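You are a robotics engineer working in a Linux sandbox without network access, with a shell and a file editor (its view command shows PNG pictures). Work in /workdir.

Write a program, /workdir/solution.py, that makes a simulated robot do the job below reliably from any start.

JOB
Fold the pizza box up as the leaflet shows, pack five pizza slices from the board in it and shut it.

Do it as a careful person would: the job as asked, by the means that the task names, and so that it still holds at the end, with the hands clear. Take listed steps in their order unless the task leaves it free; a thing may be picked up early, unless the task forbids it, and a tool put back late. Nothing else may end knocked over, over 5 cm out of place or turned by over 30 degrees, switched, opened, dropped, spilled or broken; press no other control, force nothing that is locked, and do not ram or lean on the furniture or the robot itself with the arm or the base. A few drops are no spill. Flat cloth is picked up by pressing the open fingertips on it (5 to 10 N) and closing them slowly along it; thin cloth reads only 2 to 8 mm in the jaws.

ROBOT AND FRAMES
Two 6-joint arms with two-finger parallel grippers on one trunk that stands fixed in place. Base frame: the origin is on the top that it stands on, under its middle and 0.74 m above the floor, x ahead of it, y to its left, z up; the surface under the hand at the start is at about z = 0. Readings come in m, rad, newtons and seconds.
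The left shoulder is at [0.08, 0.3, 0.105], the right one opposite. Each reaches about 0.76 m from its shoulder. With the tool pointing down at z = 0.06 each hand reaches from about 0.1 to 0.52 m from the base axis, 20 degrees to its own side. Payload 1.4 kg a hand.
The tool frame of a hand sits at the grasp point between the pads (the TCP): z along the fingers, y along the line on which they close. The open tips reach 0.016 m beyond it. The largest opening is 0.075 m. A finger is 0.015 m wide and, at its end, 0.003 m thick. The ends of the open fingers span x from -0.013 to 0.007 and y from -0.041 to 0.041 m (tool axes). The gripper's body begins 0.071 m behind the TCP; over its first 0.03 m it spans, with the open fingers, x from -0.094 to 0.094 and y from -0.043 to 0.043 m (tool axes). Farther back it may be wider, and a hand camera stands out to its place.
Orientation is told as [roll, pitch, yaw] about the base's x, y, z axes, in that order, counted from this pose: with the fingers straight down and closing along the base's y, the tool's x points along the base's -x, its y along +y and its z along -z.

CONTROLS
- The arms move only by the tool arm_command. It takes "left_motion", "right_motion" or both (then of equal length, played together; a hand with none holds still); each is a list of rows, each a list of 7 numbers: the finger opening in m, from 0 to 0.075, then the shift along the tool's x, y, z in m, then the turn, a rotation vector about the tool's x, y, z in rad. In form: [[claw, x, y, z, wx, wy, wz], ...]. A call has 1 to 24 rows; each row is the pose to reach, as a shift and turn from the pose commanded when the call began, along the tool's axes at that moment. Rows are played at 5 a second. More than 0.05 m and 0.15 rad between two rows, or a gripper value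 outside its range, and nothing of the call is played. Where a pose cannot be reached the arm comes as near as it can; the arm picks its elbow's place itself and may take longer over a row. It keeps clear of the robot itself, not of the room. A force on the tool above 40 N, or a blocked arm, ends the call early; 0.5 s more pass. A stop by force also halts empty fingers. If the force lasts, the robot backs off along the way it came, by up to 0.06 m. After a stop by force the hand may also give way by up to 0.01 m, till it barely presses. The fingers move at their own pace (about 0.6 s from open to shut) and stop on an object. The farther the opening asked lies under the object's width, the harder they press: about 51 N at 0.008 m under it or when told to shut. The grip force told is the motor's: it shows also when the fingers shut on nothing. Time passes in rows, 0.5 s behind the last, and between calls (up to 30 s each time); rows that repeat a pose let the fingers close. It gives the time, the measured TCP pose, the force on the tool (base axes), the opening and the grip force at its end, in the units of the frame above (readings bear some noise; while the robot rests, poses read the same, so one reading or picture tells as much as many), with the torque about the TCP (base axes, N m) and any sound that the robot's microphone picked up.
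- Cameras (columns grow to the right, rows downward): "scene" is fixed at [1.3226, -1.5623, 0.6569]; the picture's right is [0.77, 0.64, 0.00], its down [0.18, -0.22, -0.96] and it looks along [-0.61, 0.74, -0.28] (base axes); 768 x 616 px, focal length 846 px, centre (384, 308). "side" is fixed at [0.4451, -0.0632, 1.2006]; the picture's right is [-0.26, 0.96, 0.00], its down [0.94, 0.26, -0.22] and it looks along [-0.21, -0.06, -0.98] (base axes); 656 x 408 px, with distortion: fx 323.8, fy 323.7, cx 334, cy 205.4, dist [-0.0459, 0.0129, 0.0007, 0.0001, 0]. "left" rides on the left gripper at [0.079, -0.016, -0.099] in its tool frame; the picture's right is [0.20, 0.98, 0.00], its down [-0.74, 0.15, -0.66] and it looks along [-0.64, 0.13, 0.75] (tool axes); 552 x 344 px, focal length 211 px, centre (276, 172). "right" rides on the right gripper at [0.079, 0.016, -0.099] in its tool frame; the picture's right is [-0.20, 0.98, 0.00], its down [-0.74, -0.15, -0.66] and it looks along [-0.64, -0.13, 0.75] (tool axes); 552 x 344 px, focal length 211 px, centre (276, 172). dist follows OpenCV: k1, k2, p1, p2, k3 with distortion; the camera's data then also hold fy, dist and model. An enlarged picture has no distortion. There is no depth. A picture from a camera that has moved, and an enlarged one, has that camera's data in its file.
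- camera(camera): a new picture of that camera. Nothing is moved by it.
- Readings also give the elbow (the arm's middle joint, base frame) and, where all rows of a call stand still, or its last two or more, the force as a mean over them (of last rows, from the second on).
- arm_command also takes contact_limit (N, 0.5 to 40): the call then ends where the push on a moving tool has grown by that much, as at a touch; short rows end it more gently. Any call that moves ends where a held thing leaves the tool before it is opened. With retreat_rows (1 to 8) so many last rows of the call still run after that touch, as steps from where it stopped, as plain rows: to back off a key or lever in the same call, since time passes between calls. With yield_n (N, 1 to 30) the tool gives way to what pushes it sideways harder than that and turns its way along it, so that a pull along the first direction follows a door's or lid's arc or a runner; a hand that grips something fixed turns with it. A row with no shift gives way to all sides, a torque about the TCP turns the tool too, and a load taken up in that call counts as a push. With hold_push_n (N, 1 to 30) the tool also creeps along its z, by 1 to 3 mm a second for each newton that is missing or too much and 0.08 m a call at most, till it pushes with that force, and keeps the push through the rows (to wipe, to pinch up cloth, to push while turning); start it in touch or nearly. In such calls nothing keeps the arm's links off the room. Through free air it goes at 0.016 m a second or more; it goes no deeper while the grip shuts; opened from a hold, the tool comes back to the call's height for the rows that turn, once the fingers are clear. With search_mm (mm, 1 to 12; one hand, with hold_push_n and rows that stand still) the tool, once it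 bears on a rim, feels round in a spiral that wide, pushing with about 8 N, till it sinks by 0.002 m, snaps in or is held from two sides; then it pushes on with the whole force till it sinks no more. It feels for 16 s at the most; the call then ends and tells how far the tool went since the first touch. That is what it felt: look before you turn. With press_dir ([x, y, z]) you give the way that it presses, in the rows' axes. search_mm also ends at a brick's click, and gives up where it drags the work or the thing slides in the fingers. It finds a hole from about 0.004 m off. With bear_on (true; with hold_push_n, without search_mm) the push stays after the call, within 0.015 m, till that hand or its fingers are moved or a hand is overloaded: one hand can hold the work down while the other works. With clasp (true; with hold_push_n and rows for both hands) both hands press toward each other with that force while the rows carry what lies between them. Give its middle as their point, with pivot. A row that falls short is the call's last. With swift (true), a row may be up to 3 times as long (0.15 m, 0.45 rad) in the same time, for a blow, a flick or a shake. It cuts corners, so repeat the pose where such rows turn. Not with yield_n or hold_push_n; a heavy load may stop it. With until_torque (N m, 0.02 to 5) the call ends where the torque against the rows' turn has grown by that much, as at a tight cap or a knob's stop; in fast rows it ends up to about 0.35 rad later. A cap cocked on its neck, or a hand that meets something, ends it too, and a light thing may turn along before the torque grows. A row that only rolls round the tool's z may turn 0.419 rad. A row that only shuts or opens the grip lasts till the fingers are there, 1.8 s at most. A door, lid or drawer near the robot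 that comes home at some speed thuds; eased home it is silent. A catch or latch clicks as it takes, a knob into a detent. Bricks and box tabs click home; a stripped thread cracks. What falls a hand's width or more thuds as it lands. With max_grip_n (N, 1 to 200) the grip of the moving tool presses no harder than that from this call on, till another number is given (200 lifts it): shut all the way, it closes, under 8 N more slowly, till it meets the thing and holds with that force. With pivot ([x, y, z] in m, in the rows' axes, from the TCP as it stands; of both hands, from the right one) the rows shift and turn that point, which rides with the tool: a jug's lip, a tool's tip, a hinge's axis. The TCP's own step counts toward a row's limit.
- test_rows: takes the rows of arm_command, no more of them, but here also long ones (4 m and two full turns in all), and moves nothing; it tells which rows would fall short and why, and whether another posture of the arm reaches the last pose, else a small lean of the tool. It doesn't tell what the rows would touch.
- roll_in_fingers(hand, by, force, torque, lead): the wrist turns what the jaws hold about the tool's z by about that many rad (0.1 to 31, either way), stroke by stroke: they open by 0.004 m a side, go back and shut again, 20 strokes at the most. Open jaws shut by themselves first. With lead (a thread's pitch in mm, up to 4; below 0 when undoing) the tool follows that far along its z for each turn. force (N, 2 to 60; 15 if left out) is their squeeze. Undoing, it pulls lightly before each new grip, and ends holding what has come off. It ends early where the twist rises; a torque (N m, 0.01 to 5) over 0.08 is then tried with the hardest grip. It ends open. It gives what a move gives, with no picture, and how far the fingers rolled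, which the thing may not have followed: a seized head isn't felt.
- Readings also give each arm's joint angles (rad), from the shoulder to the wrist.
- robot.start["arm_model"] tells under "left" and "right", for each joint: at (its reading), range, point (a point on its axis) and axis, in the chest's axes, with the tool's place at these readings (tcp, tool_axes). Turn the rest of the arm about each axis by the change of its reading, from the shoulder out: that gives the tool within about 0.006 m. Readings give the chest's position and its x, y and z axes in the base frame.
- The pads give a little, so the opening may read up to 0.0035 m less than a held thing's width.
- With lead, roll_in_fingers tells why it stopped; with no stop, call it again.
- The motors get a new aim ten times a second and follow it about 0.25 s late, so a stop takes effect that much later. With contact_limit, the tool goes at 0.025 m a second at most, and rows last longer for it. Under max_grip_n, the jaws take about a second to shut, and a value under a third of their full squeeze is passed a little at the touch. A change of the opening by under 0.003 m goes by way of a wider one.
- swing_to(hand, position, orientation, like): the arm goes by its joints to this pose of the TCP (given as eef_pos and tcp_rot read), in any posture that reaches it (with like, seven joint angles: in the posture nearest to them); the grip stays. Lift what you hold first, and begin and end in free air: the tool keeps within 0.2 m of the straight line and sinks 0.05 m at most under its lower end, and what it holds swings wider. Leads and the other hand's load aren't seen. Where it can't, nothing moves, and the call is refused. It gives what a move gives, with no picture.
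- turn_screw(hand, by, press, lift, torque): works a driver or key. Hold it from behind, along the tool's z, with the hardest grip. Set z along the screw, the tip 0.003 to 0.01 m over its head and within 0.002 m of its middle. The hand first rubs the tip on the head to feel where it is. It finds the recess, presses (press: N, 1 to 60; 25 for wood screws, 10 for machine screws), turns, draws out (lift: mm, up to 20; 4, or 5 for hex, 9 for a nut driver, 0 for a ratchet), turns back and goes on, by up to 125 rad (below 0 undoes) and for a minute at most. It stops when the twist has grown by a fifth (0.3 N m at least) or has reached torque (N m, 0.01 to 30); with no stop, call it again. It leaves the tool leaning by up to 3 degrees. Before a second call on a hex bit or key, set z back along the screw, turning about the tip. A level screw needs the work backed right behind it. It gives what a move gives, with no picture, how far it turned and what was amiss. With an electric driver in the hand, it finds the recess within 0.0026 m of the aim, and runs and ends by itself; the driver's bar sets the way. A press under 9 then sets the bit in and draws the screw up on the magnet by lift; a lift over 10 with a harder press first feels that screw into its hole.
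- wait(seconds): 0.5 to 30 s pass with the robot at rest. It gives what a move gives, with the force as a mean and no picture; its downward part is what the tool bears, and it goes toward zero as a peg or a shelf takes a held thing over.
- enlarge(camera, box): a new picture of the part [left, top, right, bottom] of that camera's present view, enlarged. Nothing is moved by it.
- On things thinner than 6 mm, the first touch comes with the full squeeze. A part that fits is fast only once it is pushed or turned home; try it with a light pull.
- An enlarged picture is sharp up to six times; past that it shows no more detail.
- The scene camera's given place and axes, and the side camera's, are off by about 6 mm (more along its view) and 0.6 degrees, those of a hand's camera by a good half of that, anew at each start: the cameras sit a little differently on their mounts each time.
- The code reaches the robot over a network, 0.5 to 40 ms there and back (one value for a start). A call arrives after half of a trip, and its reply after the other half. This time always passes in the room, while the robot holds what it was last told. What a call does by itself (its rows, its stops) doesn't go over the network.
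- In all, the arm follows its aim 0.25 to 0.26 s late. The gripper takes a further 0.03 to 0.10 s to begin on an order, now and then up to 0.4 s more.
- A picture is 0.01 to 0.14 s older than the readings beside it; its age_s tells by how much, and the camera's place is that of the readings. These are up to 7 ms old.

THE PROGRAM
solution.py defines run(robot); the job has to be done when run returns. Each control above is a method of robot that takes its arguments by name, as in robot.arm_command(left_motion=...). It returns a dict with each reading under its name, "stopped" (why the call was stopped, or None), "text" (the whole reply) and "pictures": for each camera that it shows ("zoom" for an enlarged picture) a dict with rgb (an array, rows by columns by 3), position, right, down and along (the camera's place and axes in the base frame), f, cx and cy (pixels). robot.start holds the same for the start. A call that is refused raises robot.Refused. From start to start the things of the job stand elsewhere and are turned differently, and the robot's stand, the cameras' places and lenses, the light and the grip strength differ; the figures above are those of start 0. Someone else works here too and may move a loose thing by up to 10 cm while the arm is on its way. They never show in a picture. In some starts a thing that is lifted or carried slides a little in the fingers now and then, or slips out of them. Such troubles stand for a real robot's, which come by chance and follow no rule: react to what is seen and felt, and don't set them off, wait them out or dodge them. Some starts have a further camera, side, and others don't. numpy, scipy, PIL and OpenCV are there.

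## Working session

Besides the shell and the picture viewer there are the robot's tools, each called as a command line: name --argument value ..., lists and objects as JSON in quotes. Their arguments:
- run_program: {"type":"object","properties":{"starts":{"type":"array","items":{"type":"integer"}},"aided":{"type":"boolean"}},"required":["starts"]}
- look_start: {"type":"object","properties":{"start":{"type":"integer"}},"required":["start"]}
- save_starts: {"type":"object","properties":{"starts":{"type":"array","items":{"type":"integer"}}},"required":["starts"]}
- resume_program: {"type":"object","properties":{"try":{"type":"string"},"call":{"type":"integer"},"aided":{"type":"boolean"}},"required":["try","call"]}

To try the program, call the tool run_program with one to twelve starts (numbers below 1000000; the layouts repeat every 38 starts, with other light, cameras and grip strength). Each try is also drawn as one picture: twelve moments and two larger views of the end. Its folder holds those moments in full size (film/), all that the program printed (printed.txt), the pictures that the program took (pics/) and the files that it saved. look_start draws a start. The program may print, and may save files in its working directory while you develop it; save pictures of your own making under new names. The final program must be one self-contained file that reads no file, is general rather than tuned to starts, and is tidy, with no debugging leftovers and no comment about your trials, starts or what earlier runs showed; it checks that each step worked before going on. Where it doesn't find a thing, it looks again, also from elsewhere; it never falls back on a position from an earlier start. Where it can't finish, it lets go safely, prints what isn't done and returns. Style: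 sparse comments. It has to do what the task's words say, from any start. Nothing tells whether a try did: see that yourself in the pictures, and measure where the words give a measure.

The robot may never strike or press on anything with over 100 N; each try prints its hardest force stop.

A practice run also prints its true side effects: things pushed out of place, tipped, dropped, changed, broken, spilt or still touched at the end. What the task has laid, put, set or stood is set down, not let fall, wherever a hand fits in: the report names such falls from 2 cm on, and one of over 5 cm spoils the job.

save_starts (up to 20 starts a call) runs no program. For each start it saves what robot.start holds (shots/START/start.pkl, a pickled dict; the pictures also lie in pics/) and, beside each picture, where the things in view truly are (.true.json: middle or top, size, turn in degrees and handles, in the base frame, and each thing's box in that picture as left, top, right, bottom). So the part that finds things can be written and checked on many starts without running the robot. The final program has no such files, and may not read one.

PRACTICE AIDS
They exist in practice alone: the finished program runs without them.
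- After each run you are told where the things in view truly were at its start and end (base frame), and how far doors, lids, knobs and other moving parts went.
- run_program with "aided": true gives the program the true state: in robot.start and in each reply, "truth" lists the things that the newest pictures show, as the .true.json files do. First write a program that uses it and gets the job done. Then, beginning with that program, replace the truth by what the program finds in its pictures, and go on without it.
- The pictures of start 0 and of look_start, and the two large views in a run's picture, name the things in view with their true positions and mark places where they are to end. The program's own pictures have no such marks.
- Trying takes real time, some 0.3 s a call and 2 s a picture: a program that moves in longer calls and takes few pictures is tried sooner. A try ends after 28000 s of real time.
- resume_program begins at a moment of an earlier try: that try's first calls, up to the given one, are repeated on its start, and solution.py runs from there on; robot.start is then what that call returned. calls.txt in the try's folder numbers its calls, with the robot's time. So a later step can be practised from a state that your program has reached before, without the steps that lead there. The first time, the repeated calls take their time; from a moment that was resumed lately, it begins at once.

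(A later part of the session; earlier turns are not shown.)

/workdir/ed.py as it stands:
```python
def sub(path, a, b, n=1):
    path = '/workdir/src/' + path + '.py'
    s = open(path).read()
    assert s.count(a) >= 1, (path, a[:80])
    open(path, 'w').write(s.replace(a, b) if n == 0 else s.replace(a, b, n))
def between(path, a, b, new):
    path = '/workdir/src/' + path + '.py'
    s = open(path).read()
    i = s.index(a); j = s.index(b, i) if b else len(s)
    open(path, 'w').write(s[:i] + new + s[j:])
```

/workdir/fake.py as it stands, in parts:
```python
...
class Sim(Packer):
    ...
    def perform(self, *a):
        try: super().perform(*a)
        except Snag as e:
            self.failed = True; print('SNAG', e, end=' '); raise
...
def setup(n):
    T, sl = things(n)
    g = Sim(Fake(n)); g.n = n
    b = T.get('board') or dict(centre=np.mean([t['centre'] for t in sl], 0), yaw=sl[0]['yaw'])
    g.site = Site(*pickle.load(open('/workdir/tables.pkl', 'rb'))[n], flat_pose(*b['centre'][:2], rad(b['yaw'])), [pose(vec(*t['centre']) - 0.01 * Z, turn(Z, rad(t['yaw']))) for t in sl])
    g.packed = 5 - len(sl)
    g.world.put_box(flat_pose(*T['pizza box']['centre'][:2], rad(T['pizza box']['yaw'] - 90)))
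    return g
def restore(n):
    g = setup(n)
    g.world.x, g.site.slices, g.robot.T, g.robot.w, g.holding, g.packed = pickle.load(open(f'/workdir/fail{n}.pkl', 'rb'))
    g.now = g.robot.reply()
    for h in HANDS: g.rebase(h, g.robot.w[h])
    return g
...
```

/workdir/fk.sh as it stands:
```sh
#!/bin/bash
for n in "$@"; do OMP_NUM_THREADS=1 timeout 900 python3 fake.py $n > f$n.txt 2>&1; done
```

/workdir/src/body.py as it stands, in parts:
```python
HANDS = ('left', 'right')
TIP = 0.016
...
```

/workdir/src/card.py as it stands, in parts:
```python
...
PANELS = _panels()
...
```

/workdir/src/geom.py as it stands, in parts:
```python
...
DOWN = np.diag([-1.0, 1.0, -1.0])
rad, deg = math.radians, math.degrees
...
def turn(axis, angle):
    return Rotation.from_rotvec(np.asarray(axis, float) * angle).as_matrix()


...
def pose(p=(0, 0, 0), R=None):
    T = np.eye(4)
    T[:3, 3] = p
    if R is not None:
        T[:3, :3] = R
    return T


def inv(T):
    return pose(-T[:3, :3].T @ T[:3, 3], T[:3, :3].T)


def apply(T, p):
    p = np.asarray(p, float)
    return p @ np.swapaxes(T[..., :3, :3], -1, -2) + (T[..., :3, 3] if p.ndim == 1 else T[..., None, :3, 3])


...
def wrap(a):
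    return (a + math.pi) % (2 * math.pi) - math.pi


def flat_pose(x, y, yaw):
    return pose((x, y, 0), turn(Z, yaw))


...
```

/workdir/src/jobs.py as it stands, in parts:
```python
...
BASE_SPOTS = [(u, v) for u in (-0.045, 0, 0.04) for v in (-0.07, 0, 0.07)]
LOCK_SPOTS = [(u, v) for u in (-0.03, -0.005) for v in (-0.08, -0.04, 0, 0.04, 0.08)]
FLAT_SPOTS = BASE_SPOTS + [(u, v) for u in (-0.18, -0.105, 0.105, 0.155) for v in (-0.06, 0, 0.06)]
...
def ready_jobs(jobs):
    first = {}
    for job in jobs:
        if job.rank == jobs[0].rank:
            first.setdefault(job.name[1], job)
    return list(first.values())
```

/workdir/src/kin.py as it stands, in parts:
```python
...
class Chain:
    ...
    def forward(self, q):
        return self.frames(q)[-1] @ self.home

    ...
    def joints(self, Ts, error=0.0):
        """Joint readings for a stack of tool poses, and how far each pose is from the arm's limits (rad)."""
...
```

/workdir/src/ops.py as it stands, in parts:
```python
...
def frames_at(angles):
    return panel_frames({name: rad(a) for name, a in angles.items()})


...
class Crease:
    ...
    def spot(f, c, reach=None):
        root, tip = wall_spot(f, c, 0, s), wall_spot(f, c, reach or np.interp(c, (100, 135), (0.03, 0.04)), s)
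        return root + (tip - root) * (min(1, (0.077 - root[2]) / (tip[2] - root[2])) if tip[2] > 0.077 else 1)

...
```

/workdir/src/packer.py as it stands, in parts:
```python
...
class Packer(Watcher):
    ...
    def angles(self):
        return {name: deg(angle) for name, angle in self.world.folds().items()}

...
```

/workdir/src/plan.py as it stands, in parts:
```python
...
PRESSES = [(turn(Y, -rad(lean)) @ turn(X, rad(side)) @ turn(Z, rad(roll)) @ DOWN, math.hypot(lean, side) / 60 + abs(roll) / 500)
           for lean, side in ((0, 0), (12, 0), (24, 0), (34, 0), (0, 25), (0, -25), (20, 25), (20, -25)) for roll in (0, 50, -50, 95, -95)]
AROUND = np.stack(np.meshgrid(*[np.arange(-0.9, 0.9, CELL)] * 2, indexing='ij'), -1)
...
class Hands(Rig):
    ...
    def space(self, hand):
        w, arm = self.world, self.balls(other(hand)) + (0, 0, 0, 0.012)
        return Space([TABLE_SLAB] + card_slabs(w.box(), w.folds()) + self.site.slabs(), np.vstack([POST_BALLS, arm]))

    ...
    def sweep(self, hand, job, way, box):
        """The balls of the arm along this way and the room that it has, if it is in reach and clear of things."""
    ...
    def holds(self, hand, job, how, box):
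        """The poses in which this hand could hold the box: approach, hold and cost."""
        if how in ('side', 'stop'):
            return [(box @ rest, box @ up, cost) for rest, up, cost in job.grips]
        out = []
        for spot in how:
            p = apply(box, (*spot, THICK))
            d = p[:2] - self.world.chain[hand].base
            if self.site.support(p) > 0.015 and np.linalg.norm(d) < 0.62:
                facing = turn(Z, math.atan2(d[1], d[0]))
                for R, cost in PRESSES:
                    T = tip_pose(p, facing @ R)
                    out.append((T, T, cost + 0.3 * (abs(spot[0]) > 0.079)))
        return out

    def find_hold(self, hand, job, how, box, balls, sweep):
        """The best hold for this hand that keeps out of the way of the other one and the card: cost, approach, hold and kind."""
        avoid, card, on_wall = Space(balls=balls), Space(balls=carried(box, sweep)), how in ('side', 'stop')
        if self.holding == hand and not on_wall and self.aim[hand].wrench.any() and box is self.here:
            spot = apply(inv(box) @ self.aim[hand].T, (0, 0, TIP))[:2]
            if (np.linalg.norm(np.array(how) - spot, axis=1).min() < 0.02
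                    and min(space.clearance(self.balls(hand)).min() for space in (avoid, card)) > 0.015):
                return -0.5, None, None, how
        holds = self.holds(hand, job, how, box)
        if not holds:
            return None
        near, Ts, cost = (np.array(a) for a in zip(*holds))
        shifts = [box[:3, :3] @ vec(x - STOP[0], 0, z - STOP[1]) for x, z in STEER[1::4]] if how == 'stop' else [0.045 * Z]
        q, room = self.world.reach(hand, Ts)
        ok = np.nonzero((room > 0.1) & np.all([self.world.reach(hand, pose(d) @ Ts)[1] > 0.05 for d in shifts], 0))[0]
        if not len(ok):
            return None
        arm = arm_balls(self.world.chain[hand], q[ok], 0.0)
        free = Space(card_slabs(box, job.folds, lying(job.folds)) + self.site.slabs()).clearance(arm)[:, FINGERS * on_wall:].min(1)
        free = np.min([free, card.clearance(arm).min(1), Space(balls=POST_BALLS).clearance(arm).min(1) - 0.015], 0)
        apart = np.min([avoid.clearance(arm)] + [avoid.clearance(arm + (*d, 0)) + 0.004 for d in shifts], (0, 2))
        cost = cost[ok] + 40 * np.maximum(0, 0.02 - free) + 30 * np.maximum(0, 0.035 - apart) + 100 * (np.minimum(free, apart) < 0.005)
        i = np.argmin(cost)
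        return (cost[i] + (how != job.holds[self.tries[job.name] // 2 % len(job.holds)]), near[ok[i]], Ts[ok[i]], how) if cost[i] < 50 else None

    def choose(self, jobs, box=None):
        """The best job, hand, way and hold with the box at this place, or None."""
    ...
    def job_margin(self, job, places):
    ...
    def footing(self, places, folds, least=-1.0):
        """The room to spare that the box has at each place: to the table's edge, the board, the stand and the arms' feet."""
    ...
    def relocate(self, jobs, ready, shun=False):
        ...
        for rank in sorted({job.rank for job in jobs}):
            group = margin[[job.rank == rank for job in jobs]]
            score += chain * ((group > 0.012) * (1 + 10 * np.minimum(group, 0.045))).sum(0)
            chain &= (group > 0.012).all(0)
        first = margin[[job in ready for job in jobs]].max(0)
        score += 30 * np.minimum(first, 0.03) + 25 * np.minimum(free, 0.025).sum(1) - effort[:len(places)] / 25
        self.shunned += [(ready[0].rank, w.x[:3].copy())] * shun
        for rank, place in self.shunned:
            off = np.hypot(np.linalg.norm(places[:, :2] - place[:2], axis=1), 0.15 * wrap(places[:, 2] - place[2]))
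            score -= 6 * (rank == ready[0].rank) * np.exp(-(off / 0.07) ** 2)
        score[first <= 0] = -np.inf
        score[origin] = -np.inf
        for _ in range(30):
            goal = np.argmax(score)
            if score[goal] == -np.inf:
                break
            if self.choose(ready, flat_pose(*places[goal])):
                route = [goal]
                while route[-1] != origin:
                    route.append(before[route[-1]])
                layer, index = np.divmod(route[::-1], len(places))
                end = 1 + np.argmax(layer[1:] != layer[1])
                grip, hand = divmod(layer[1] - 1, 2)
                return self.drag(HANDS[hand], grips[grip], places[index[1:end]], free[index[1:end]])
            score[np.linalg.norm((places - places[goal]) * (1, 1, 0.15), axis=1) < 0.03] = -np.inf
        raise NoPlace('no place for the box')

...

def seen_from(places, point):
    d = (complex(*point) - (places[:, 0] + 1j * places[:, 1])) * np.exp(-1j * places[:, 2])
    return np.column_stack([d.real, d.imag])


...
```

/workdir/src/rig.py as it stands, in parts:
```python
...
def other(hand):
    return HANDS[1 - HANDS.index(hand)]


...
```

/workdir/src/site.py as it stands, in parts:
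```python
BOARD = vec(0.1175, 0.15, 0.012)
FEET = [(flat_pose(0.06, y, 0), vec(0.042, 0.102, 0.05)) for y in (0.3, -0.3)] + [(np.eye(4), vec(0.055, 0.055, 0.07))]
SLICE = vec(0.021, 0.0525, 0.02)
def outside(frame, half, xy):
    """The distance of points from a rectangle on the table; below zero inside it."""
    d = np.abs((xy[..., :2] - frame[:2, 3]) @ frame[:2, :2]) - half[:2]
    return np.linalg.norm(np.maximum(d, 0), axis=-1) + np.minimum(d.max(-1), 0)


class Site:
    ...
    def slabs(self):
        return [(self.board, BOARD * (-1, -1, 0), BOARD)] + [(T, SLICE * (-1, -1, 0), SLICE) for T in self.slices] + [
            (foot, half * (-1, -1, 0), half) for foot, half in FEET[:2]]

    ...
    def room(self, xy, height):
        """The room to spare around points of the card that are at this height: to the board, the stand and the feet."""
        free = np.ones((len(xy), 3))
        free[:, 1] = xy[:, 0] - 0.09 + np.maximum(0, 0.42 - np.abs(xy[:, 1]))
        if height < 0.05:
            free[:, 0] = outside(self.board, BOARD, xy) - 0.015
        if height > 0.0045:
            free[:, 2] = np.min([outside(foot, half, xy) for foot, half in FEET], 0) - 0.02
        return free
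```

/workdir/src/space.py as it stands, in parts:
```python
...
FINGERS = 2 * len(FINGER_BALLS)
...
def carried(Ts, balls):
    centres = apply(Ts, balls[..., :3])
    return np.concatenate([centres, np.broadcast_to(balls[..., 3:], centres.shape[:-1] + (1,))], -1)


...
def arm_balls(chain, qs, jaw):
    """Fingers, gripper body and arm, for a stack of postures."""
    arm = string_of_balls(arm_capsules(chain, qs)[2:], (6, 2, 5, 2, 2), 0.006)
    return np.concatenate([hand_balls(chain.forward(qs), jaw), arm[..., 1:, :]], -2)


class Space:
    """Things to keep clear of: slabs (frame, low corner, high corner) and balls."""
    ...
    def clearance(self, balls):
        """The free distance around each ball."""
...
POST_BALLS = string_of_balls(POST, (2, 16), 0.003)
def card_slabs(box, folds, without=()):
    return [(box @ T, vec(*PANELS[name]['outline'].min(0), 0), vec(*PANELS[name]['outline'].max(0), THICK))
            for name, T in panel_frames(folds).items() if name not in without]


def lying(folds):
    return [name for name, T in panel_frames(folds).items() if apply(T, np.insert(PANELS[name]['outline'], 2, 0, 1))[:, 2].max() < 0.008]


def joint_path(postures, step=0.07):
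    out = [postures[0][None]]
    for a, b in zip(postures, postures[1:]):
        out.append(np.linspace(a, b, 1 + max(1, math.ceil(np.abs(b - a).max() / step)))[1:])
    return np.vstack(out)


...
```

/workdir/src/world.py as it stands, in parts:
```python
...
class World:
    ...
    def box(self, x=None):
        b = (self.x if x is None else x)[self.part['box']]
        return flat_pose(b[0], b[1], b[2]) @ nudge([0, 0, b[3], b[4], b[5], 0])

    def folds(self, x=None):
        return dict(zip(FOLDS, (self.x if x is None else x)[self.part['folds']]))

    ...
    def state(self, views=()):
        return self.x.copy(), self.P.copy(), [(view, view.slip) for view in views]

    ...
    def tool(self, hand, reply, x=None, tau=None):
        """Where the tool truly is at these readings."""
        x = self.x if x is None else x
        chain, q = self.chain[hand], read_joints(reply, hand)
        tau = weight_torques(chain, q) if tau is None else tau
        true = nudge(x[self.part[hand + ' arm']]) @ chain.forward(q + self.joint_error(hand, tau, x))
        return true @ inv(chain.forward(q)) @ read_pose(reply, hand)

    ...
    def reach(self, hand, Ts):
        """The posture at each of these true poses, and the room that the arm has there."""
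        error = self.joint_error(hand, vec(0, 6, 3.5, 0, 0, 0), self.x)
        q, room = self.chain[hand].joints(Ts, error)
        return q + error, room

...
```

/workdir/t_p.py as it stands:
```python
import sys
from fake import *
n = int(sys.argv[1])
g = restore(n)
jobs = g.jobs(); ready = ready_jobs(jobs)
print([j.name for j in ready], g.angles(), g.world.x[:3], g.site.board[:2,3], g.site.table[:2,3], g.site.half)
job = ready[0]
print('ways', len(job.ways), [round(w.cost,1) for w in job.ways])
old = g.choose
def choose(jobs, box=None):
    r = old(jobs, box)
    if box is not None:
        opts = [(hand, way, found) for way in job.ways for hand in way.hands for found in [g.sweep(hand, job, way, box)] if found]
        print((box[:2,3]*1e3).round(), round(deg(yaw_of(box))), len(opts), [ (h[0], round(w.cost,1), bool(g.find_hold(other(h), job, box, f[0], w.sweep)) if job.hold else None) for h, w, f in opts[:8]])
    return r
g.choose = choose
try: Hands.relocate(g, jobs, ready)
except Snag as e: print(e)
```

```bash
cd /workdir && sed -i 's/bool(g.find_hold(other(h), job, box, f\[0\], w.sweep)) if job.hold else None/[int(bool(g.find_hold(other(h), job, how, box, f[0], w.sweep))) for how in job.holds]/' t_p.py && (python3 t_p.py 2 > a.txt & python3 t_p.py 3 > b.txt; wait); cat a.txt b.txt | cut -c1-260
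```

```text
[('lock', 'front')] {'front': 38.0, 'rim': 25.0, 'inner': 0.0, 'back': 0.0, 'lid': 0.0, 'flap': 0.0, 'side+': 91.0, 'ear+': 66.0, 'heel+': 88.55000000000001, 'wing+': 0.0, 'side-': 91.0, 'ear-': 75.35000000000001, 'heel-': 87.0, 'wing-': 0.0} [ 0.3 -0.3  1.6] 
ways 20 [0.0, 0.4, 0.0, 0.4, 0.2, 0.6, 0.2, 0.6, 0.2, 0.6, 0.2, 0.6, np.float64(1.0), np.float64(1.4), 0.4, 0.8, 0.4, 0.8, np.float64(1.0), np.float64(1.4)]
[ 311. -209.] 163 4 [('r', 0.2, [0, 0]), ('r', 0.6, [0, 0]), ('r', np.float64(1.0), [0, 0]), ('r', np.float64(1.4), [0, 0])]
[ 331. -249.] 163 2 [('r', np.float64(1.0), [0, 0]), ('r', np.float64(1.4), [0, 0])]
[ 351. -249.] 173 0 []
[ 391. -249.] -167 1 [('r', np.float64(1.4), [0, 0])]
[ 431. -229.] -167 20 [('r', 0.0, [0, 0]), ('r', 0.4, [0, 0]), ('r', 0.0, [0, 0]), ('r', 0.4, [0, 0]), ('r', 0.2, [0, 0]), ('r', 0.6, [0, 0]), ('r', 0.2, [0, 0]), ('r', 0.6, [0, 0])]
[ 331. -229.] 153 6 [('r', 0.0, [0, 0]), ('r', 0.4, [0, 0]), ('r', 0.2, [0, 0]), ('r', 0.6, [0, 0]), ('r', np.float64(1.0), [0, 0]), ('r', np.float64(1.4), [0, 0])]
[ 391. -229.] -177 2 [('r', 0.6, [0, 0]), ('r', np.float64(1.4), [0, 0])]
[ 351. -229.] -177 0 []
[ 451. -209.] -157 18 [('r', 0.0, [0, 0]), ('r', 0.4, [0, 0]), ('r', 0.0, [0, 0]), ('r', 0.4, [0, 0]), ('r', 0.2, [0, 0]), ('r', 0.6, [0, 0]), ('r', 0.2, [0, 0]), ('r', 0.6, [0, 0])]
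[ 291. -209.] 173 0 []
[ 391. -229.] -157 2 [('r', 0.6, [0, 0]), ('r', np.float64(1.4), [0, 0])]
[ 311. -209.] 143 8 [('r', 0.0, [0, 0]), ('r', 0.4, [0, 0]), ('r', 0.2, [0, 0]), ('r', 0.6, [0, 0]), ('r', 0.2, [0, 0]), ('r', 0.6, [0, 0]), ('r', np.float64(1.0), [0, 0]), ('r', np.float64(1.4), [0, 0])]
[ 351. -269.] -157 0 []
[ 311. -229.] 93 2 [('r', 0.6, [0, 0]), ('r', 0.8, [0, 0])]
[ 291. -249.] 83 2 [('r', 0.6, [0, 0]), ('r', 0.8, [0, 0])]
[ 271. -229.] 93 3 [('r', 0.4, [0, 0]), ('r', 0.6, [0, 0]), ('r', 0.8, [0, 0])]
[ 371. -229.] 163 4 [('r', 0.2, [0, 0]), ('r', 0.6, [0, 0]), ('r', np.float64(1.0), [0, 0]), ('r', np.float64(1.4), [0, 0])]
[ 311. -249.] 143 6 [('r', 0.0, [0, 0]), ('r', 0.4, [0, 0]), ('r', 0.2, [0, 0]), ('r', 0.6, [0, 0]), ('r', np.float64(1.0), [0, 0]), ('r', np.float64(1.4), [0, 0])]
[ 411. -229.] -147 6 [('r', 0.4, [0, 0]), ('r', 0.6, [0, 0]), ('r', 0.2, [0, 0]), ('r', 0.6, [0, 0]), ('r', np.float64(1.0), [0, 0]), ('r', np.float64(1.4), [0, 0])]
no place for the box
[('raise', 'lid')] {'front': 90.0, 'rim': 90.0, 'inner': 90.0, 'back': 0.0, 'lid': 0.0, 'flap': 76.0, 'side+': 90.0, 'ear+': 90.0, 'heel+': 87.0, 'wing+': 91.0, 'side-': 90.0, 'ear-': 90.0, 'heel-': 87.0, 'wing-': 91.0} [0.3 0.1 1.3] [0.5 0.3] [-0.   0.4] [0.7
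ways 16 [0.0, 0.4, 0.6, 1.2, 1.3, 1.4, 1.2, 1.4, 0.0, 0.4, 0.6, 1.2, 1.3, 1.4, 1.2, 1.4]
[301.  90.] 73 2 [('l', 1.2, [0]), ('l', 1.4, [0])]
[321.  70.] 83 1 [('l', 1.4, [0])]
[281. 110.] 83 3 [('l', 1.2, [0]), ('l', 1.4, [0]), ('l', 1.4, [0])]
[301.  70.] 93 1 [('l', 1.4, [0])]
[321.  30.] 83 1 [('l', 1.4, [0])]
[261.  70.] 93 1 [('l', 1.4, [0])]
[281.  70.] 103 1 [('l', 1.4, [0])]
[341.  90.] 73 2 [('l', 1.2, [0]), ('l', 1.4, [0])]
[241.  70.] 103 2 [('l', 1.4, [0]), ('l', 1.4, [0])]
[321.  70.] 63 2 [('l', 1.2, [0]), ('l', 1.4, [0])]
[361.  50.] 83 1 [('l', 1.4, [0])]
[261.  30.] 93 1 [('l', 1.4, [0])]
[261.  90.] 113 2 [('l', 1.4, [0]), ('l', 1.4, [0])]
[341.  70.] 93 1 [('l', 1.4, [0])]
[341.  50.] 73 1 [('l', 1.4, [0])]
[321.  70.] 103 1 [('l', 1.4, [0])]
[281.  70.] 83 1 [('l', 1.4, [0])]
[261.  90.] 73 2 [('l', 1.2, [0]), ('l', 1.4, [0])]
[281. 130.] 73 3 [('l', 1.2, [0]), ('l', 1.4, [0]), ('l', 1.4, [0])]
[261. 110.] 103 2 [('l', 1.4, [0]), ('l', 1.4, [0])]
[321. 110.] 63 5 [('l', 1.2, [0]), ('l', 1.4, [0]), ('l', 0.6, [0]), ('l', 1.4, [0]), ('l', 1.4, [0])]
[321. 110.] 83 2 [('l', 1.2, [0]), ('l', 1.4, [0])]
[301.  30.] 93 1 [('l', 1.4, [0])]
[301.  70.] 113 1 [('l', 1.4, [0])]
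[241.  30.] 103 1 [('l', 1.4, [0])]
[301. 110.] 93 1 [('l', 1.4, [0])]
[281.  30.] 83 1 [('l', 1.4, [0])]
[281.  70.] 63 1 [('l', 1.4, [0])]
[321.  10.] 73 1 [('l', 1.4, [0])]
[241.  50.] 113 1 [('l', 1.4, [0])]
no place for the box
```

```bash
cd /workdir && cat plot.py | head -40; cat f2.txt | tr '\n' ';'; echo; cat f8.txt | tr '\n' ';'
```

```text
"""Top view of a failed planning state."""
import sys
src=open('/workdir/fake.py').read().split("if __name__")[0]; exec(src)
def top(g,a,label=''):
    im=np.full((420,600,3),255,np.uint8)
    px=lambda p: np.int32(np.c_[300-np.array(p)[:,1]*380, 340-np.array(p)[:,0]*380])
    def rect(T,h,c): cv2.polylines(im,[px(apply(T,np.array([(sx*h[0],sy*h[1],0) for sx,sy in((1,1),(1,-1),(-1,-1),(-1,1))])))],True,c,1)
    rect(g.site.table,g.site.half,(150,150,150)); rect(g.site.board,BOARD,(0,100,200))
    for s in g.site.slices: rect(s,SLICE,(0,0,255))
    for T,h in FEET: rect(T,h,(0,0,0))
    for n,T in frames_at(a).items(): cv2.polylines(im,[px(apply(g.world.box()@T,np.insert(PANELS[n]['outline'],2,0,1)))],True,(200,0,0) if n in('front','inner') else (0,130,0),1)
    cv2.putText(im,label,(5,15),0,0.5,(0,0,0),1)
    return im
if __name__=='__main__':
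    ims=[]
    for n in sys.argv[2:]:
        n=int(n)
        g,a=restore(n) if sys.argv[1]=='f' else (setup(n),{})
        ims.append(top(g,a,str(n)))
    while len(ims)%3: ims.append(ims[0]*0)
    cv2.imwrite('pics/m.png',np.vstack([np.hstack(ims[i:i+3]) for i in range(0,len(ims),3)]))
pry side+ r cost 0.0 t=11 cpu 0.1;pry side- r cost 0.0 t=23 cpu 0.1;press side+ r cost 0.8 t=35 cpu 0.1;flatten side+ r cost 0.0 t=47 cpu 0.1;press side- r cost 0.8 t=59 cpu 0.1;flatten side- r cost 0.0 t=71 cpu 0.1;crack heel- r cost 1.0 t=97 cpu 0.4;tuck heel- r cost 1.4 t=111 cpu 0.1;#r 331 -309 93 cpu 26.8;SNAG no free path crack heel+ r cost 0.0 t=128 cpu 17.0;SNAG no free path crack heel+ r cost 0.4 t=130 cpu 0.7;crack heel+ r cost 0.0 t=154 cpu 18.4;#r 391 -249 173 cpu 12.1;crack ear+ r cost 0.4 t=197 cpu 0.4;#r 271 -209 133 cpu 12.4;crack ear- r cost 0.0 t=232 cpu 0.8;#r 311 -309 93 cpu 10.1;pry inner r cost 0.0 t=264 cpu 0.2;raise front l cost 0.0 t=280 cpu 0.1;SNAG no place for the box [('lock', 'front')];STUCK no place ('lock', 'front');
pry side+ r cost 0.0 t=11 cpu 0.1;pry side- r cost 0.0 t=22 cpu 0.1;press side+ r cost 0.8 t=34 cpu 0.1;flatten side+ r cost 0.0 t=45 cpu 0.1;press side- r cost 0.8 t=57 cpu 0.1;flatten side- r cost 0.0 t=69 cpu 0.1;crack heel- r cost 0.0 t=90 cpu 0.2;crack ear- r cost 1.2 t=107 cpu 0.1;tuck ear- r cost 0.0 t=127 cpu 0.2;#r 375 -285 108 cpu 19.7;crack heel+ r cost 0.0 t=168 cpu 0.1;crack ear+ r cost 0.0 t=188 cpu 0.1;pry inner r cost 0.0 t=203 cpu 0.1;raise front l cost 0.0 t=219 cpu 0.1;SNAG no place for the box [('lock', 'front')];STUCK no place ('lock', 'front');
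```

```bash
cd /workdir && cat > plot.py <<'E'
"""Top view of a failed planning state."""
import sys
from fake import *
def top(g,label=''):
    im=np.full((420,600,3),255,np.uint8)
    px=lambda p: np.int32(np.c_[300-np.array(p)[:,1]*380, 340-np.array(p)[:,0]*380])
    def rect(T,h,c): cv2.polylines(im,[px(apply(T,np.array([(sx*h[0],sy*h[1],0) for sx,sy in((1,1),(1,-1),(-1,-1),(-1,1))])))],True,c,1)
    rect(g.site.table,g.site.half,(150,150,150)); rect(g.site.board,BOARD,(0,100,200))
    for s in g.site.slices: rect(s,SLICE,(0,0,255))
    for T,h in FEET: rect(T,h,(0,0,0))
    for h in HANDS: cv2.circle(im, tuple(px([g.world.chain[h].base])[0]), int(0.52*380), (220,220,220))
    for n,T in frames_at(g.angles()).items(): cv2.polylines(im,[px(apply(g.world.box()@T,np.insert(PANELS[n]['outline'],2,0,1)))],True,(200,0,0) if n in('front','inner') else (0,130,0),1)
    cv2.putText(im,label,(5,15),0,0.5,(0,0,0),1)
    return im
if __name__=='__main__':
    ims=[]
    for n in sys.argv[2:]:
        n=int(n)
        ims.append(top(restore(n) if sys.argv[1]=='f' else setup(n),str(n)))
    while len(ims)%3: ims.append(ims[0]*0)
    cv2.imwrite('pics/m.png',np.vstack([np.hstack(ims[i:i+3]) for i in range(0,len(ims),3)]))
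E
python3 plot.py f 2 8 13 19 3 18
```

```text
(no output)
```

View /workdir/pics/m.png

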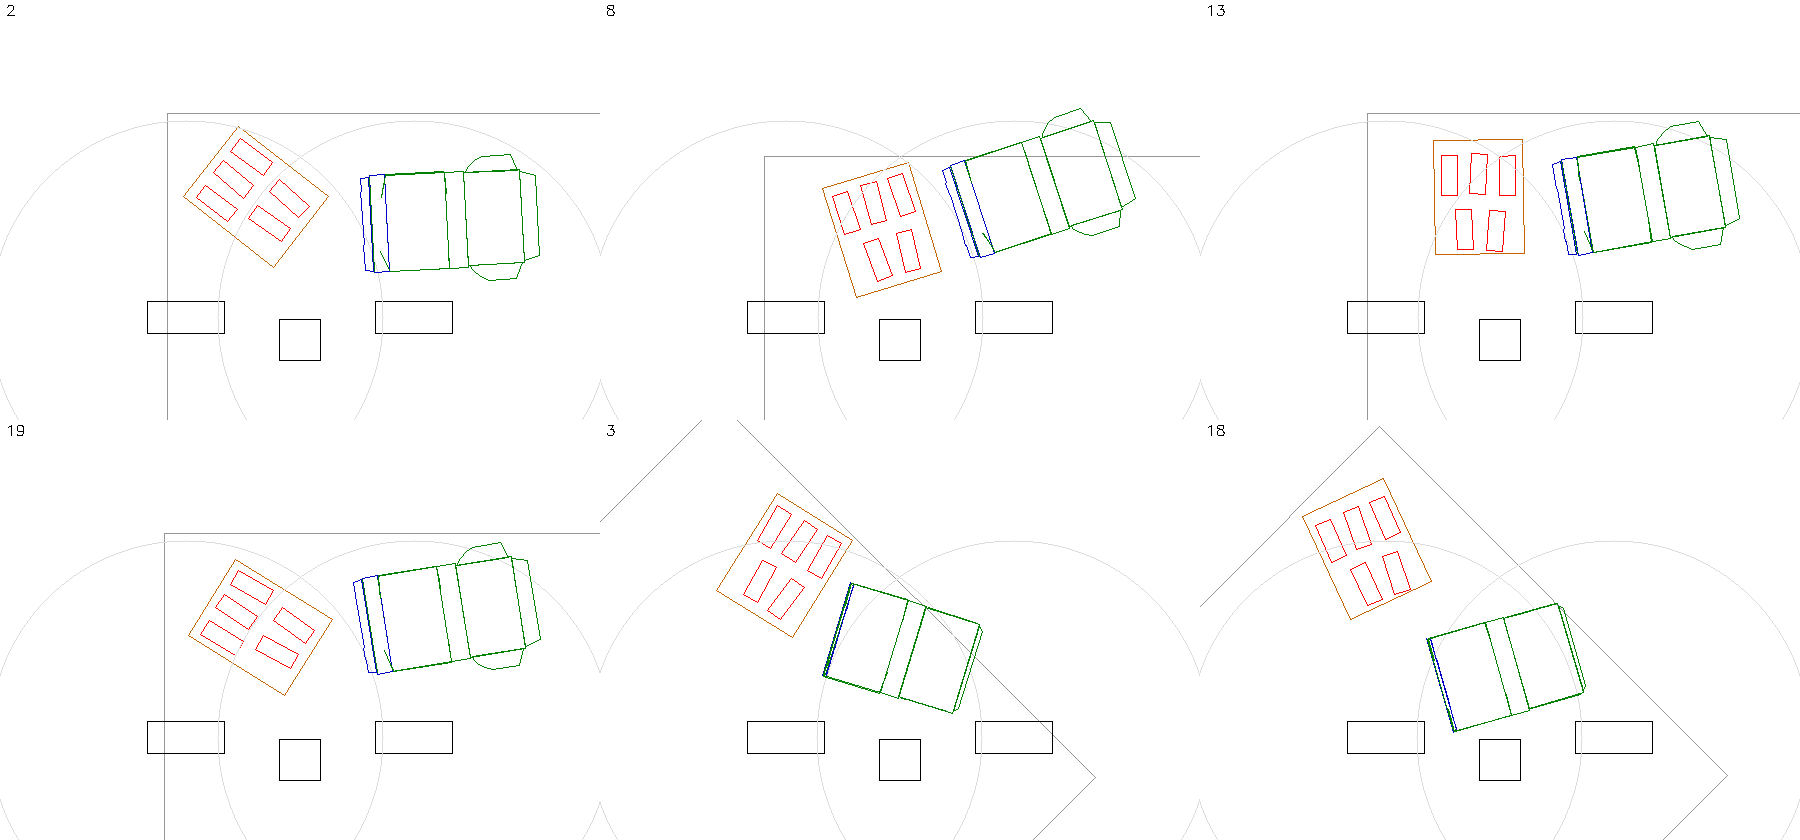

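```bash
cd /workdir && cat > t_p4.py <<'E'
from fake import *
np.set_printoptions(precision=3)
g = restore(2); self = g
jobs = g.jobs(); job = jobs[0]; g.here = None
for place in [(0.311,-0.209,163), (0.311,-0.209,143), (0.331,-0.229,153), (0.451,-0.209,-157)]:
    box = flat_pose(*place[:2], rad(place[2]))
    opts = [(hand, way, found) for way in job.ways for hand in way.hands for found in [g.sweep(hand, job, way, box)] if found]
    print(place, len(job.grips))
    for h, way, (balls, _) in opts[:3]:
      for how in job.holds:
        hand = other(h)
        avoid, card, on_wall = Space(balls=balls), Space(balls=carried(box, way.sweep)), how in ('side', 'stop')
        holds = self.holds(hand, job, how, box)
        if not holds: print('none'); continue
        near, Ts, cost = (np.array(a) for a in zip(*holds))
        shifts = [0.045 * Z]
        q, room = self.world.reach(hand, Ts)
        ok = np.nonzero((room > 0.1) & np.all([self.world.reach(hand, pose(d) @ Ts)[1] > 0.05 for d in shifts], 0))[0]
        print('  ', on_wall, len(holds), (room > 0.1).sum(), len(ok), end=' ')
        if len(ok):
            arm = arm_balls(self.world.chain[hand], q[ok], 0.0)
            free = Space(card_slabs(box, job.folds, lying(job.folds)) + self.site.slabs()).clearance(arm)[:, FINGERS * on_wall:].min(1)
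            a = np.array([free, card.clearance(arm).min(1), Space(balls=POST_BALLS).clearance(arm).min(1) - 0.015, np.min([avoid.clearance(arm)] + [avoid.clearance(arm + (*d, 0)) + 0.004 for d in shifts], (0, 2))])
            i = np.argmax(a.min(0)); print(a[:, i], a.max(1), apply(inv(box) @ Ts[ok[i]], (0,0,TIP)), end='')
        print()
E
python3 t_p4.py
```

```text
(0.311, -0.209, 163) 70
   False 320 119 100 [-0.009  0.02   0.901 -0.035] [ 0.037  0.02   0.901 -0.035] [-0.03  -0.08   0.003]
   True 70 8 6 [ 0.038 -0.001  0.901 -0.076] [ 0.038 -0.001  0.901 -0.076] [-0.    -0.127  0.023]
   False 320 119 100 [-0.009  0.02   0.901 -0.035] [ 0.037  0.02   0.901 -0.035] [-0.03  -0.08   0.003]
   True 70 8 6 [ 0.038 -0.001  0.901 -0.076] [ 0.038 -0.001  0.901 -0.076] [-0.    -0.127  0.023]
   False 320 119 100 [-0.009  0.02   0.901 -0.038] [ 0.037  0.02   0.901 -0.038] [-0.03  -0.08   0.003]
   True 70 8 6 [ 0.031 -0.007  0.901 -0.082] [ 0.038 -0.001  0.901 -0.082] [ 0.012 -0.127  0.023]
(0.311, -0.209, 143) 70
   False 360 108 85 [-0.01  -0.003  0.901 -0.041] [ 0.04  -0.003  0.901 -0.041] [-0.03  -0.08   0.003]
   True 70 4 3 [ 0.019 -0.014  0.901 -0.066] [ 0.019 -0.013  0.901 -0.066] [-0.015 -0.127  0.023]
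   False 360 108 85 [-0.01  -0.003  0.901 -0.041] [ 0.04  -0.003  0.901 -0.041] [-0.03  -0.08   0.003]
   True 70 4 3 [ 0.019 -0.014  0.901 -0.066] [ 0.019 -0.013  0.901 -0.066] [-0.015 -0.127  0.023]
   False 360 108 85 [-0.01  -0.003  0.901 -0.045] [ 0.04  -0.003  0.901 -0.045] [-0.03  -0.08   0.003]
   True 70 4 3 [ 0.019 -0.014  0.901 -0.086] [ 0.019 -0.013  0.901 -0.086] [-0.015 -0.127  0.023]
(0.331, -0.229, 153) 70
   False 240 58 50 [-0.01  -0.027  0.901 -0.044] [ 0.036 -0.002  0.901 -0.044] [-0.005 -0.08   0.003]
   True 70 4 3 [ 0.008 -0.013  0.901 -0.06 ] [ 0.019 -0.013  0.901 -0.06 ] [-0.    -0.127  0.023]
   False 240 58 50 [-0.01  -0.027  0.901 -0.044] [ 0.036 -0.002  0.901 -0.044] [-0.005 -0.08   0.003]
   True 70 4 3 [ 0.008 -0.013  0.901 -0.06 ] [ 0.019 -0.013  0.901 -0.06 ] [-0.    -0.127  0.023]
   False 240 58 50 [-0.011 -0.002  0.901 -0.054] [ 0.036 -0.002  0.901 -0.054] [-0.005 -0.08   0.003]
   True 70 4 3 [ 0.008 -0.013  0.901 -0.091] [ 0.019 -0.013  0.901 -0.091] [-0.    -0.127  0.023]
(0.451, -0.209, -157) 70
   False 160 41 31 [-0.008  0.005  0.901 -0.006] [ 0.016  0.005  0.901 -0.   ] [-0.03  -0.08   0.003]
   True 70 7 0 
   False 160 41 31 [-0.008  0.005  0.901 -0.006] [ 0.016  0.005  0.901 -0.   ] [-0.03  -0.08   0.003]
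   True 70 7 0 
   False 160 41 31 [-0.008  0.005  0.901  0.03 ] [0.016 0.005 0.901 0.03 ] [-0.03  -0.08   0.003]
   True 70 7 0 
```

```bash
cd /workdir && cat > t_p5.py <<'E'
import fake
from fake import *
np.set_printoptions(precision=3)
fake.LOCK_SPOTS[:] = [(u, v) for u in (-0.05, -0.03, -0.005) for v in (-0.1, -0.08, -0.04, 0, 0.04, 0.08, 0.1)]
if sys.argv[1] == 'b':
    fake.PRESSES[:] = [(turn(Y, -rad(lean)) @ turn(X, rad(side)) @ turn(Z, rad(roll)) @ DOWN, math.hypot(lean, side) / 60 + abs(roll) / 500)
           for lean, side in ((0, 0), (12, 0), (24, 0), (34, 0), (42, 0), (0, 25), (0, -25), (20, 25), (20, -25), (32, 18), (32, -18)) for roll in (0, 25, -25, 50, -50, 75, -75, 95, -95)]
for n in map(int, sys.argv[2:]):
    g = restore(n); self = g; w = g.world
    jobs = g.jobs(); job = jobs[0]
    x, y, heading = w.x[:3]
    grid = np.stack(np.meshgrid(np.arange(0.1, 0.6, 0.02), np.arange(-0.6, 0.3, 0.02), np.radians(np.arange(0, 360, 10)), indexing='ij'), -1)
    places = grid.reshape(-1, 3)
    free = self.footing(places, w.folds(), 0)
    places = places[(free >= 0).all(1)]
    m = self.job_margin(job, places)
    ids = np.nonzero(m > -0.01)[0]
    print(n, len(places), len(ids), (m > 0).sum(), (m > 0.012).sum())
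    good = []
    t = time.time()
    for i in np.random.default_rng(0).permutation(ids)[:70]:
        c = g.choose([job], flat_pose(*places[i]))
        if c: good.append((*(places[i] * [1e3, 1e3, 57.3]).round().astype(int).tolist(), round(m[i] * 1e3), c[1][0], round(float(c[2].cost), 1), *(apply(inv(flat_pose(*places[i])) @ c[4][1], (0, 0, TIP))[:2] * 1e3).round().tolist()))
    print(len(good), good[:12], time.time() - t)
E
(python3 t_p5.py a 2 8 13 19 > a.txt & python3 t_p5.py b 2 8 13 19 > b.txt; wait); cat a.txt b.txt | sed 's/np.float64//g' | cut -c1-700
```

```text
2 6106 6106 81 38
0 [] 7.044351577758789
8 2651 2651 26 10
0 [] 5.042234420776367
13 5517 5517 30 10
0 [] 6.193575859069824
19 5928 5928 63 21
0 [] 7.124204158782959
2 6106 6106 81 38
0 [] 10.320845603942871
8 2651 2651 26 10
0 [] 5.807961702346802
13 5517 5517 30 10
0 [] 7.515329837799072
19 5928 5928 63 21
1 [(420, -240, 210, 0, 'r', 0.2, -50.0, -40.0)] 10.148695230484009
```

```bash
cd /workdir && sed -i 's/    m = self.job_margin(job, places)/    Hands.hold_margins = lambda self, job, how, places, old=Hands.hold_margins, k=0.0 if n != 2 else 0.04: old(self, job, how, places) + k * (how != "side")\n    m = self.job_margin(job, places)/; s/ids = np.nonzero(m > -0.01)/ids = np.nonzero(m > 0)/; s/\[:70\]/[:120]/' t_p5.py; (python3 t_p5.py a 2 8 13 19 > a.txt & python3 t_p5.py b 2 8 13 19 > b.txt; wait); cat a.txt b.txt | sed 's/np.float64//g' | cut -c1-700
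```

```text
2 6106 206 206 129
6 [(400, -240, 210, 52, 'r', 0.6, -50.0, -40.0), (480, -180, 220, 52, 'r', 0.2, -50.0, -40.0), (400, -220, 200, 47, 'r', 0.6, -50.0, -40.0), (460, -200, 220, 50, 'r', 0.2, -50.0, -40.0), (380, -240, 200, 26, 'r', 0.6, -50.0, -40.0), (280, -220, 90, 8, 'l', 1.0, -50.0, 0.0)] 51.845871448516846
8 2651 85 85 41
3 [(400, -200, 200, 40, 'r', 0.6, -50.0, -80.0), (400, -220, 200, 47, 'r', 0.6, -50.0, -40.0), (380, -240, 200, 26, 'r', 0.6, -50.0, -40.0)] 13.43026065826416
13 5517 89 89 42
2 [(280, -220, 90, 8, 'l', 1.0, -50.0, 0.0), (260, -220, 90, 14, 'l', 1.0, -50.0, 0.0)] 25.88629937171936
19 5928 184 184 113
6 [(380, -240, 200, 26, 'r', 0.6, -50.0, -40.0), (360, -260, 210, 47, 'r', 1.4, -50.0, -80.0), (440, -220, 220, 47, 'r', 0.2, -50.0, -40.0), (460, -200, 220, 50, 'r', 0.2, -50.0, -40.0), (400, -240, 210, 52, 'r', 0.6, -50.0, -40.0), (420, -220, 210, 57, 'r', 0.2, -50.0, -40.0)] 48.57276630401611
2 6106 206 206 129
10 [(400, -240, 210, 52, 'r', 0.6, -50.0, -40.0), (480, -180, 220, 52, 'r', 0.0, -30.0, -80.0), (500, -180, 220, 38, 'r', 0.0, -50.0, -40.0), (400, -220, 200, 47, 'r', 0.6, -30.0, -80.0), (460, -200, 220, 50, 'r', 0.2, -50.0, -40.0), (380, -240, 200, 26, 'r', 0.6, -30.0, -80.0), (440, -240, 220, 32, 'r', 1.0, -50.0, -40.0), (280, -220, 90, 8, 'l', 1.0, -50.0, 0.0), (400, -220, 190, 26, 'r', 1.4, -50.0, -40.0), (400, -260, 210, 35, 'r', 0.6, -50.0, -40.0)] 155.6757664680481
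8 2651 85 85 41
5 [(400, -200, 200, 40, 'r', 0.6, -50.0, -80.0), (400, -220, 200, 47, 'r', 0.6, -30.0, -80.0), (340, -300, 210, 31, 'r', 1.0, -50.0, -40.0), (380, -240, 200, 26, 'r', 0.6, -30.0, -80.0), (400, -220, 190, 26, 'r', 1.4, -50.0, -40.0)] 36.916738748550415
13 5517 89 89 42
2 [(280, -220, 90, 8, 'l', 1.0, -50.0, 0.0), (260, -220, 90, 14, 'l', 1.0, -50.0, 0.0)] 75.52177906036377
19 5928 184 184 113
14 [(420, -240, 220, 45, 'r', 0.2, -30.0, -40.0), (380, -240, 200, 26, 'r', 0.6, -30.0, -80.0), (360, -260, 210, 47, 'r', 1.4, -30.0, -80.0), (500, -180, 230, 43, 'r', 0.0, -30.0, -40.0), (440, -220, 220, 47, 'r', 0.2, -50.0, -40.0), (400, -260, 210, 35, 'r', 0.6, -50.0, -40.0), (440, -240, 220, 32, 'r', 1.0, -50.0, -40.0), (340, -300, 210, 30, 'r', 1.0, -50.0, -40.0), (460, -200, 220, 50, 'r', 0.2, -50.0, -40.0), (400, -240, 210, 52, 'r', 0.6, -50.0, -40.0), (380, -260, 210, 45, 'r', 1.0, -30.0, -40.0), (500, -180, 220, 38, 'r', 0.0, -50.0, -40.0)] 140.8840446472168
```

```bash
cd /workdir && cat > e_2.py <<'E'
from ed import *
sub('site', '''        if height < 0.05:
            free[:, 0] = outside(self.board, BOARD, xy) - 0.015
''', '''        if height < 0.016:
            free[:, 0] = outside(self.board, BOARD, xy) - 0.015
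        elif height < 0.04 and self.slices:
            free[:, 0] = np.min([outside(T, SLICE, xy) for T in self.slices], 0) - 0.012
''')
sub('plan', "for _ in range(30):", "for _ in range(70):")
sub('plan', '''            score[np.linalg.norm((places - places[goal]) * (1, 1, 0.15), axis=1) < 0.03] = -np.inf
''', '''            score -= 1.5 * np.exp(-(apart(places, places[goal]) / 0.1) ** 2) + np.where(apart(places, places[goal]) < 0.025, np.inf, 0)
''')
sub('plan', '''            off = np.hypot(np.linalg.norm(places[:, :2] - place[:2], axis=1), 0.15 * wrap(places[:, 2] - place[2]))
            score -= 6 * (rank == ready[0].rank) * np.exp(-(off / 0.07) ** 2)
''', '''            score -= 6 * (rank == ready[0].rank) * np.exp(-(apart(places, place) / 0.07) ** 2)
''')
sub('plan', '''def seen_from(places, point):''', '''def apart(places, place):
    return np.hypot(np.linalg.norm(places[:, :2] - place[:2], axis=1), 0.15 * wrap(places[:, 2] - place[2]))


def seen_from(places, point):''')
sub('plan', '''        apart = np.min([avoid''', '''        aside = np.min([avoid''')
sub('plan', '''np.maximum(0, 0.035 - apart) + 100 * (np.minimum(free, apart) < 0.005)''', '''np.maximum(0, 0.035 - aside) + 100 * (np.minimum(free, aside) < 0.005)''')
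sub('jobs', "for u in (-0.03, -0.005) for v in (-0.08, -0.04, 0, 0.04, 0.08)]", "for u in (-0.048, -0.03, -0.005) for v in (-0.08, -0.04, 0, 0.04, 0.08)]")
sub('plan', "cost + 0.3 * (abs(spot[0]) > 0.079)", "cost + 0.3 * (abs(spot[0]) > 0.046)")
sub('plan', "(20, 25), (20, -25)) for roll in (0, 50, -50, 95, -95)]", "(20, 25), (20, -25), (32, 18), (32, -18))\n           for roll in (0, 35, -35, 68, -68, 95, -95)]")
E
python3 e_2.py; (./fk.sh 2 13 18 &  ./fk.sh 8 19 3; wait); for n in 2 8 13 18 19 3; do echo == $n; grep -h -B1 -e SNAG -e nearer -e lock f$n.txt; tail -n 1 f$n.txt; done
```

```text
== 2
#r 271 -189 93 cpu 11.1
lock front l cost 0.2 t=321 cpu 0.2
DONE 641 drags 6 cpu 107
== 8
#r 275 -205 98 cpu 7.9
lock front l cost 1.4 t=280 cpu 0.2
DONE 596 drags 6 cpu 78
== 13
#r 269 -201 100 cpu 13.3
lock front l cost 0.2 t=293 cpu 0.2
DONE 595 drags 5 cpu 110
== 18
raise front r cost 0.0 t=227 cpu 0.1
lock front r cost 0.0 t=255 cpu 0.1
--
#l 198 20 176 cpu 8.9
SNAG no free path raise lid l cost 1.4 t=390 cpu 17.3
SNAG no free path raise lid l cost 1.4 t=390 cpu 16.7
SNAG no free path raise lid l cost 1.4 t=390 cpu 17.2
--
pack1 slice l cost 0.4 t=455 cpu 0.1
nearer [610. 375.] [444. 339.] cpu 0.4
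pack2 slice l cost 0.0 t=490 cpu 0.2
nearer [577. 445.] [429. 373.] cpu 0.1
pack3 slice l cost 0.0 t=521 cpu 0.1
nearer [637. 303.] [444. 339.] cpu 0.2
DONE 591 drags 4 cpu 140
== 19
#r 271 -202 99 cpu 13.3
lock front l cost 0.2 t=289 cpu 0.2
DONE 607 drags 4 cpu 95
== 3
raise front l cost 0.0 t=243 cpu 0.2
lock front l cost 0.0 t=270 cpu 0.1
--
pack2 slice l cost 0.4 t=477 cpu 0.1
nearer [613. 331.] [453. 340.] cpu 0.4
pack3 slice l cost 0.0 t=508 cpu 0.1
nearer [576. 264.] [443. 258.] cpu 0.2
DONE 571 drags 6 cpu 112
```

```bash
cd /workdir && cat > t_p6.py <<'E'
import fake, traceback
from fake import *
np.set_printoptions(precision=2)
g = restore(int(sys.argv[1]))
jobs = g.jobs(); ready = ready_jobs(jobs)
job, hand, way, balls, hold = g.choose(ready)
print(job.name, hand, g.holding, hold[0] is not None)
old = fake.free_path
def fp(chain, space, qa, qb, jaw, load=None):
    r = old(chain, space, qa, qb, jaw, load)
    if r is None:
        for q in (qa, qb):
            c = space.clearance(arm_balls(chain, q, jaw)); print('q', q, chain.forward(q)[:3, 3], 'room', chain.joints([chain.forward(q)])[1], 'clear', c.min().round(4), c.argmin(), len(c), 'base', chain.base)
        qs = joint_path([qa, qb]); c = space.clearance(arm_balls(chain, qs, jaw)); print(c.min(1) * 1e3, c.argmin(1), chain.joints(chain.forward(qs))[1])
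    return r
fake.free_path = fp
try: g.perform(job, hand, way, balls, hold)
except Snag: traceback.print_exc(limit=-3)
print({h: g.tool(h)[:3, 3] for h in HANDS})
E
python3 t_p6.py 18 2>&1 | cut -c1-400
```

```text
Traceback (most recent call last):
  File "src/plan.py", line 320, in perform
    self.take_hold(other(hand), *hold)
    ~~~~~~~~~~~~~~^^^^^^^^^^^^^^^^^^^^
  File "src/plan.py", line 232, in take_hold
    self.travel(hand, above)
    ~~~~~~~~~~~^^^^^^^^^^^^^
  File "src/plan.py", line 136, in travel
    raise Snag('no free path')
fake.Snag: no free path
('raise', 'lid') left None True
q [ 1.39  0.21  1.74  1.2   1.57 -0.25] [0.12 0.03 0.09] room [0.34] clear 0.0096 67 68 base [0.06 0.3 ]
q [ 0.35  0.2   1.57  1.38  1.57 -0.  ] [0.32 0.2  0.14] room [0.16] clear 0.0607 52 68 base [0.06 0.3 ]
[  9.56  -6.77 -17.83 -22.09 -18.85 -16.12 -23.56 -22.1  -26.7  -23.95 -12.66   4.84  19.65  37.61  59.02  60.68] [67 67 67 67 67 67 67 67 67 67 67 67 67 67 67 52] [0.34 0.33 0.31 0.3  0.29 0.28 0.27 0.25 0.24 0.23 0.22 0.21 0.2  0.18 0.17 0.16]
q [ 1.39  0.21  1.74  1.2   1.57 -0.25] [0.12 0.03 0.09] room [0.34] clear 0.0096 67 68 base [0.06 0.3 ]
q [ 0.35 -0.11  1.89  1.36  1.57 -0.  ] [0.25 0.23 0.14] room [0.17] clear 0.0614 52 68 base [0.06 0.3 ]
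[ 9.56 -3.17 -9.56 -8.95 -1.67  5.53  4.82 10.83 13.41 20.32 32.2  47.75 61.66 61.6  61.52 61.42] [67 67 67 67 67 67 67 67 67 67 67 67 52 52 52 52] [0.34 0.33 0.32 0.31 0.29 0.28 0.27 0.26 0.25 0.24 0.23 0.22 0.21 0.2  0.19 0.17]
q [ 1.39  0.21  1.74  1.2   1.57 -0.25] [0.12 0.03 0.09] room [0.34] clear 0.0096 67 68 base [0.06 0.3 ]
q [-0.    0.2   1.57  1.38  1.57 -0.  ] [0.34 0.3  0.14] room [0.16] clear 0.0607 52 68 base [0.06 0.3 ]
[  9.56  -6.39 -17.01 -20.84 -17.25 -14.41 -21.39 -19.66 -24.45 -21.56 -10.34   3.43  16.2   34.29  55.87  60.66  60.66  60.66  60.67  60.67  60.68] [67 67 67 67 67 67 67 67 67 67 67 67 67 67 67 52 52 52 52 52 52] [0.34 0.33 0.32 0.31 0.3  0.29 0.28 0.28 0.27 0.26 0.25 0.24 0.23 0.22 0.21 0.2  0.2  0.19 0.18 0.17 0.16]
q [ 1.39  0.21  1.74  1.2   1.57 -0.25] [0.12 0.03 0.09] room [0.34] clear 0.0096 67 68 base [0.06 0.3 ]
q [-0.   -0.11  1.89  1.36  1.57 -0.  ] [0.26 0.3  0.14] room [0.17] clear 0.0614 52 68 base [0.06 0.3 ]
[  9.56  -3.71 -10.91 -11.21  -4.74   1.24  -0.91   4.01   4.59  10.38  21.76  37.31  55.73  61.72  61.71  61.69  61.66  61.62  61.57  61.5   61.42] [67 67 67 67 67 67 67 67 67 67 67 67 67 52 52 52 52 52 52 52 52] [0.34 0.33 0.32 0.31 0.31 0.3  0.29 0.28 0.27 0.26 0.26 0.25 0.24 0.23 0.22 0.22 0.21 0.2  0.19 0.18 0.17]
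q [ 1.39  0.21  1.74  1.2   1.57 -0.25] [0.12 0.03 0.09] room [0.34] clear 0.0096 67 68 base [0.06 0.3 ]
q [-0.35  0.2   1.57  1.38  1.57 -0.  ] [0.32 0.4  0.14] room [0.16] clear 0.0607 52 68 base [0.06 0.3 ]
[  9.56  -6.16 -16.51 -20.07 -16.25 -13.31 -19.98 -18.06 -22.88 -19.85  -8.65   1.74  14.54  32.71  54.39  60.64  60.65  60.65  60.65  60.66  60.66  60.66  60.67  60.67  60.67  60.68] [67 67 67 67 67 67 67 67 67 67 67 67 67 67 67 52 52 52 52 52 52 52 52 52 52 52] [0.34 0.33 0.32 0.32 0.31 0.3  0.3  0.29 0.28 0.27 0.27 0.26 0.25 0.25 0.24 0.23 0.22 0.22 0.21 0.2  0.2  0.19 0.18 0.17 0.17 0.16]
q [ 0.66  0.54  1.34  1.26  1.57 -1.19] [ 0.4  -0.09  0.07] room [0.28] clear 0.0096 58 68 base [ 0.06 -0.3 ]
q [0.99 0.01 2.07 0.85 1.55 0.52] [ 0.19 -0.05  0.06] room [0.69] clear -0.0332 63 68 base [ 0.06 -0.3 ]
[  9.56   6.76   4.21   1.91  -0.12  -1.87  -3.33  -4.48  -5.33  -5.87  -6.09  -6.    -5.59  -4.88  -3.87  -2.56  -0.97  -5.14  -9.69 -13.99 -18.   -21.68 -25.   -27.91 -30.38 -33.17] [58 58 58 58 58 58 58 58 58 58 58 58 58 58 58 58 58 62 62 62 62 62 62 62 62 63] [0.28 0.29 0.31 0.33 0.34 0.36 0.38 0.39 0.41 0.43 0.44 0.46 0.47 0.49 0.51 0.52 0.54 0.56 0.57 0.59 0.6  0.62 0.64 0.65 0.67 0.69]
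SNAG no free path {'left': array([0.12, 0.03, 0.09]), 'right': array([ 0.4 , -0.09,  0.07])}
```

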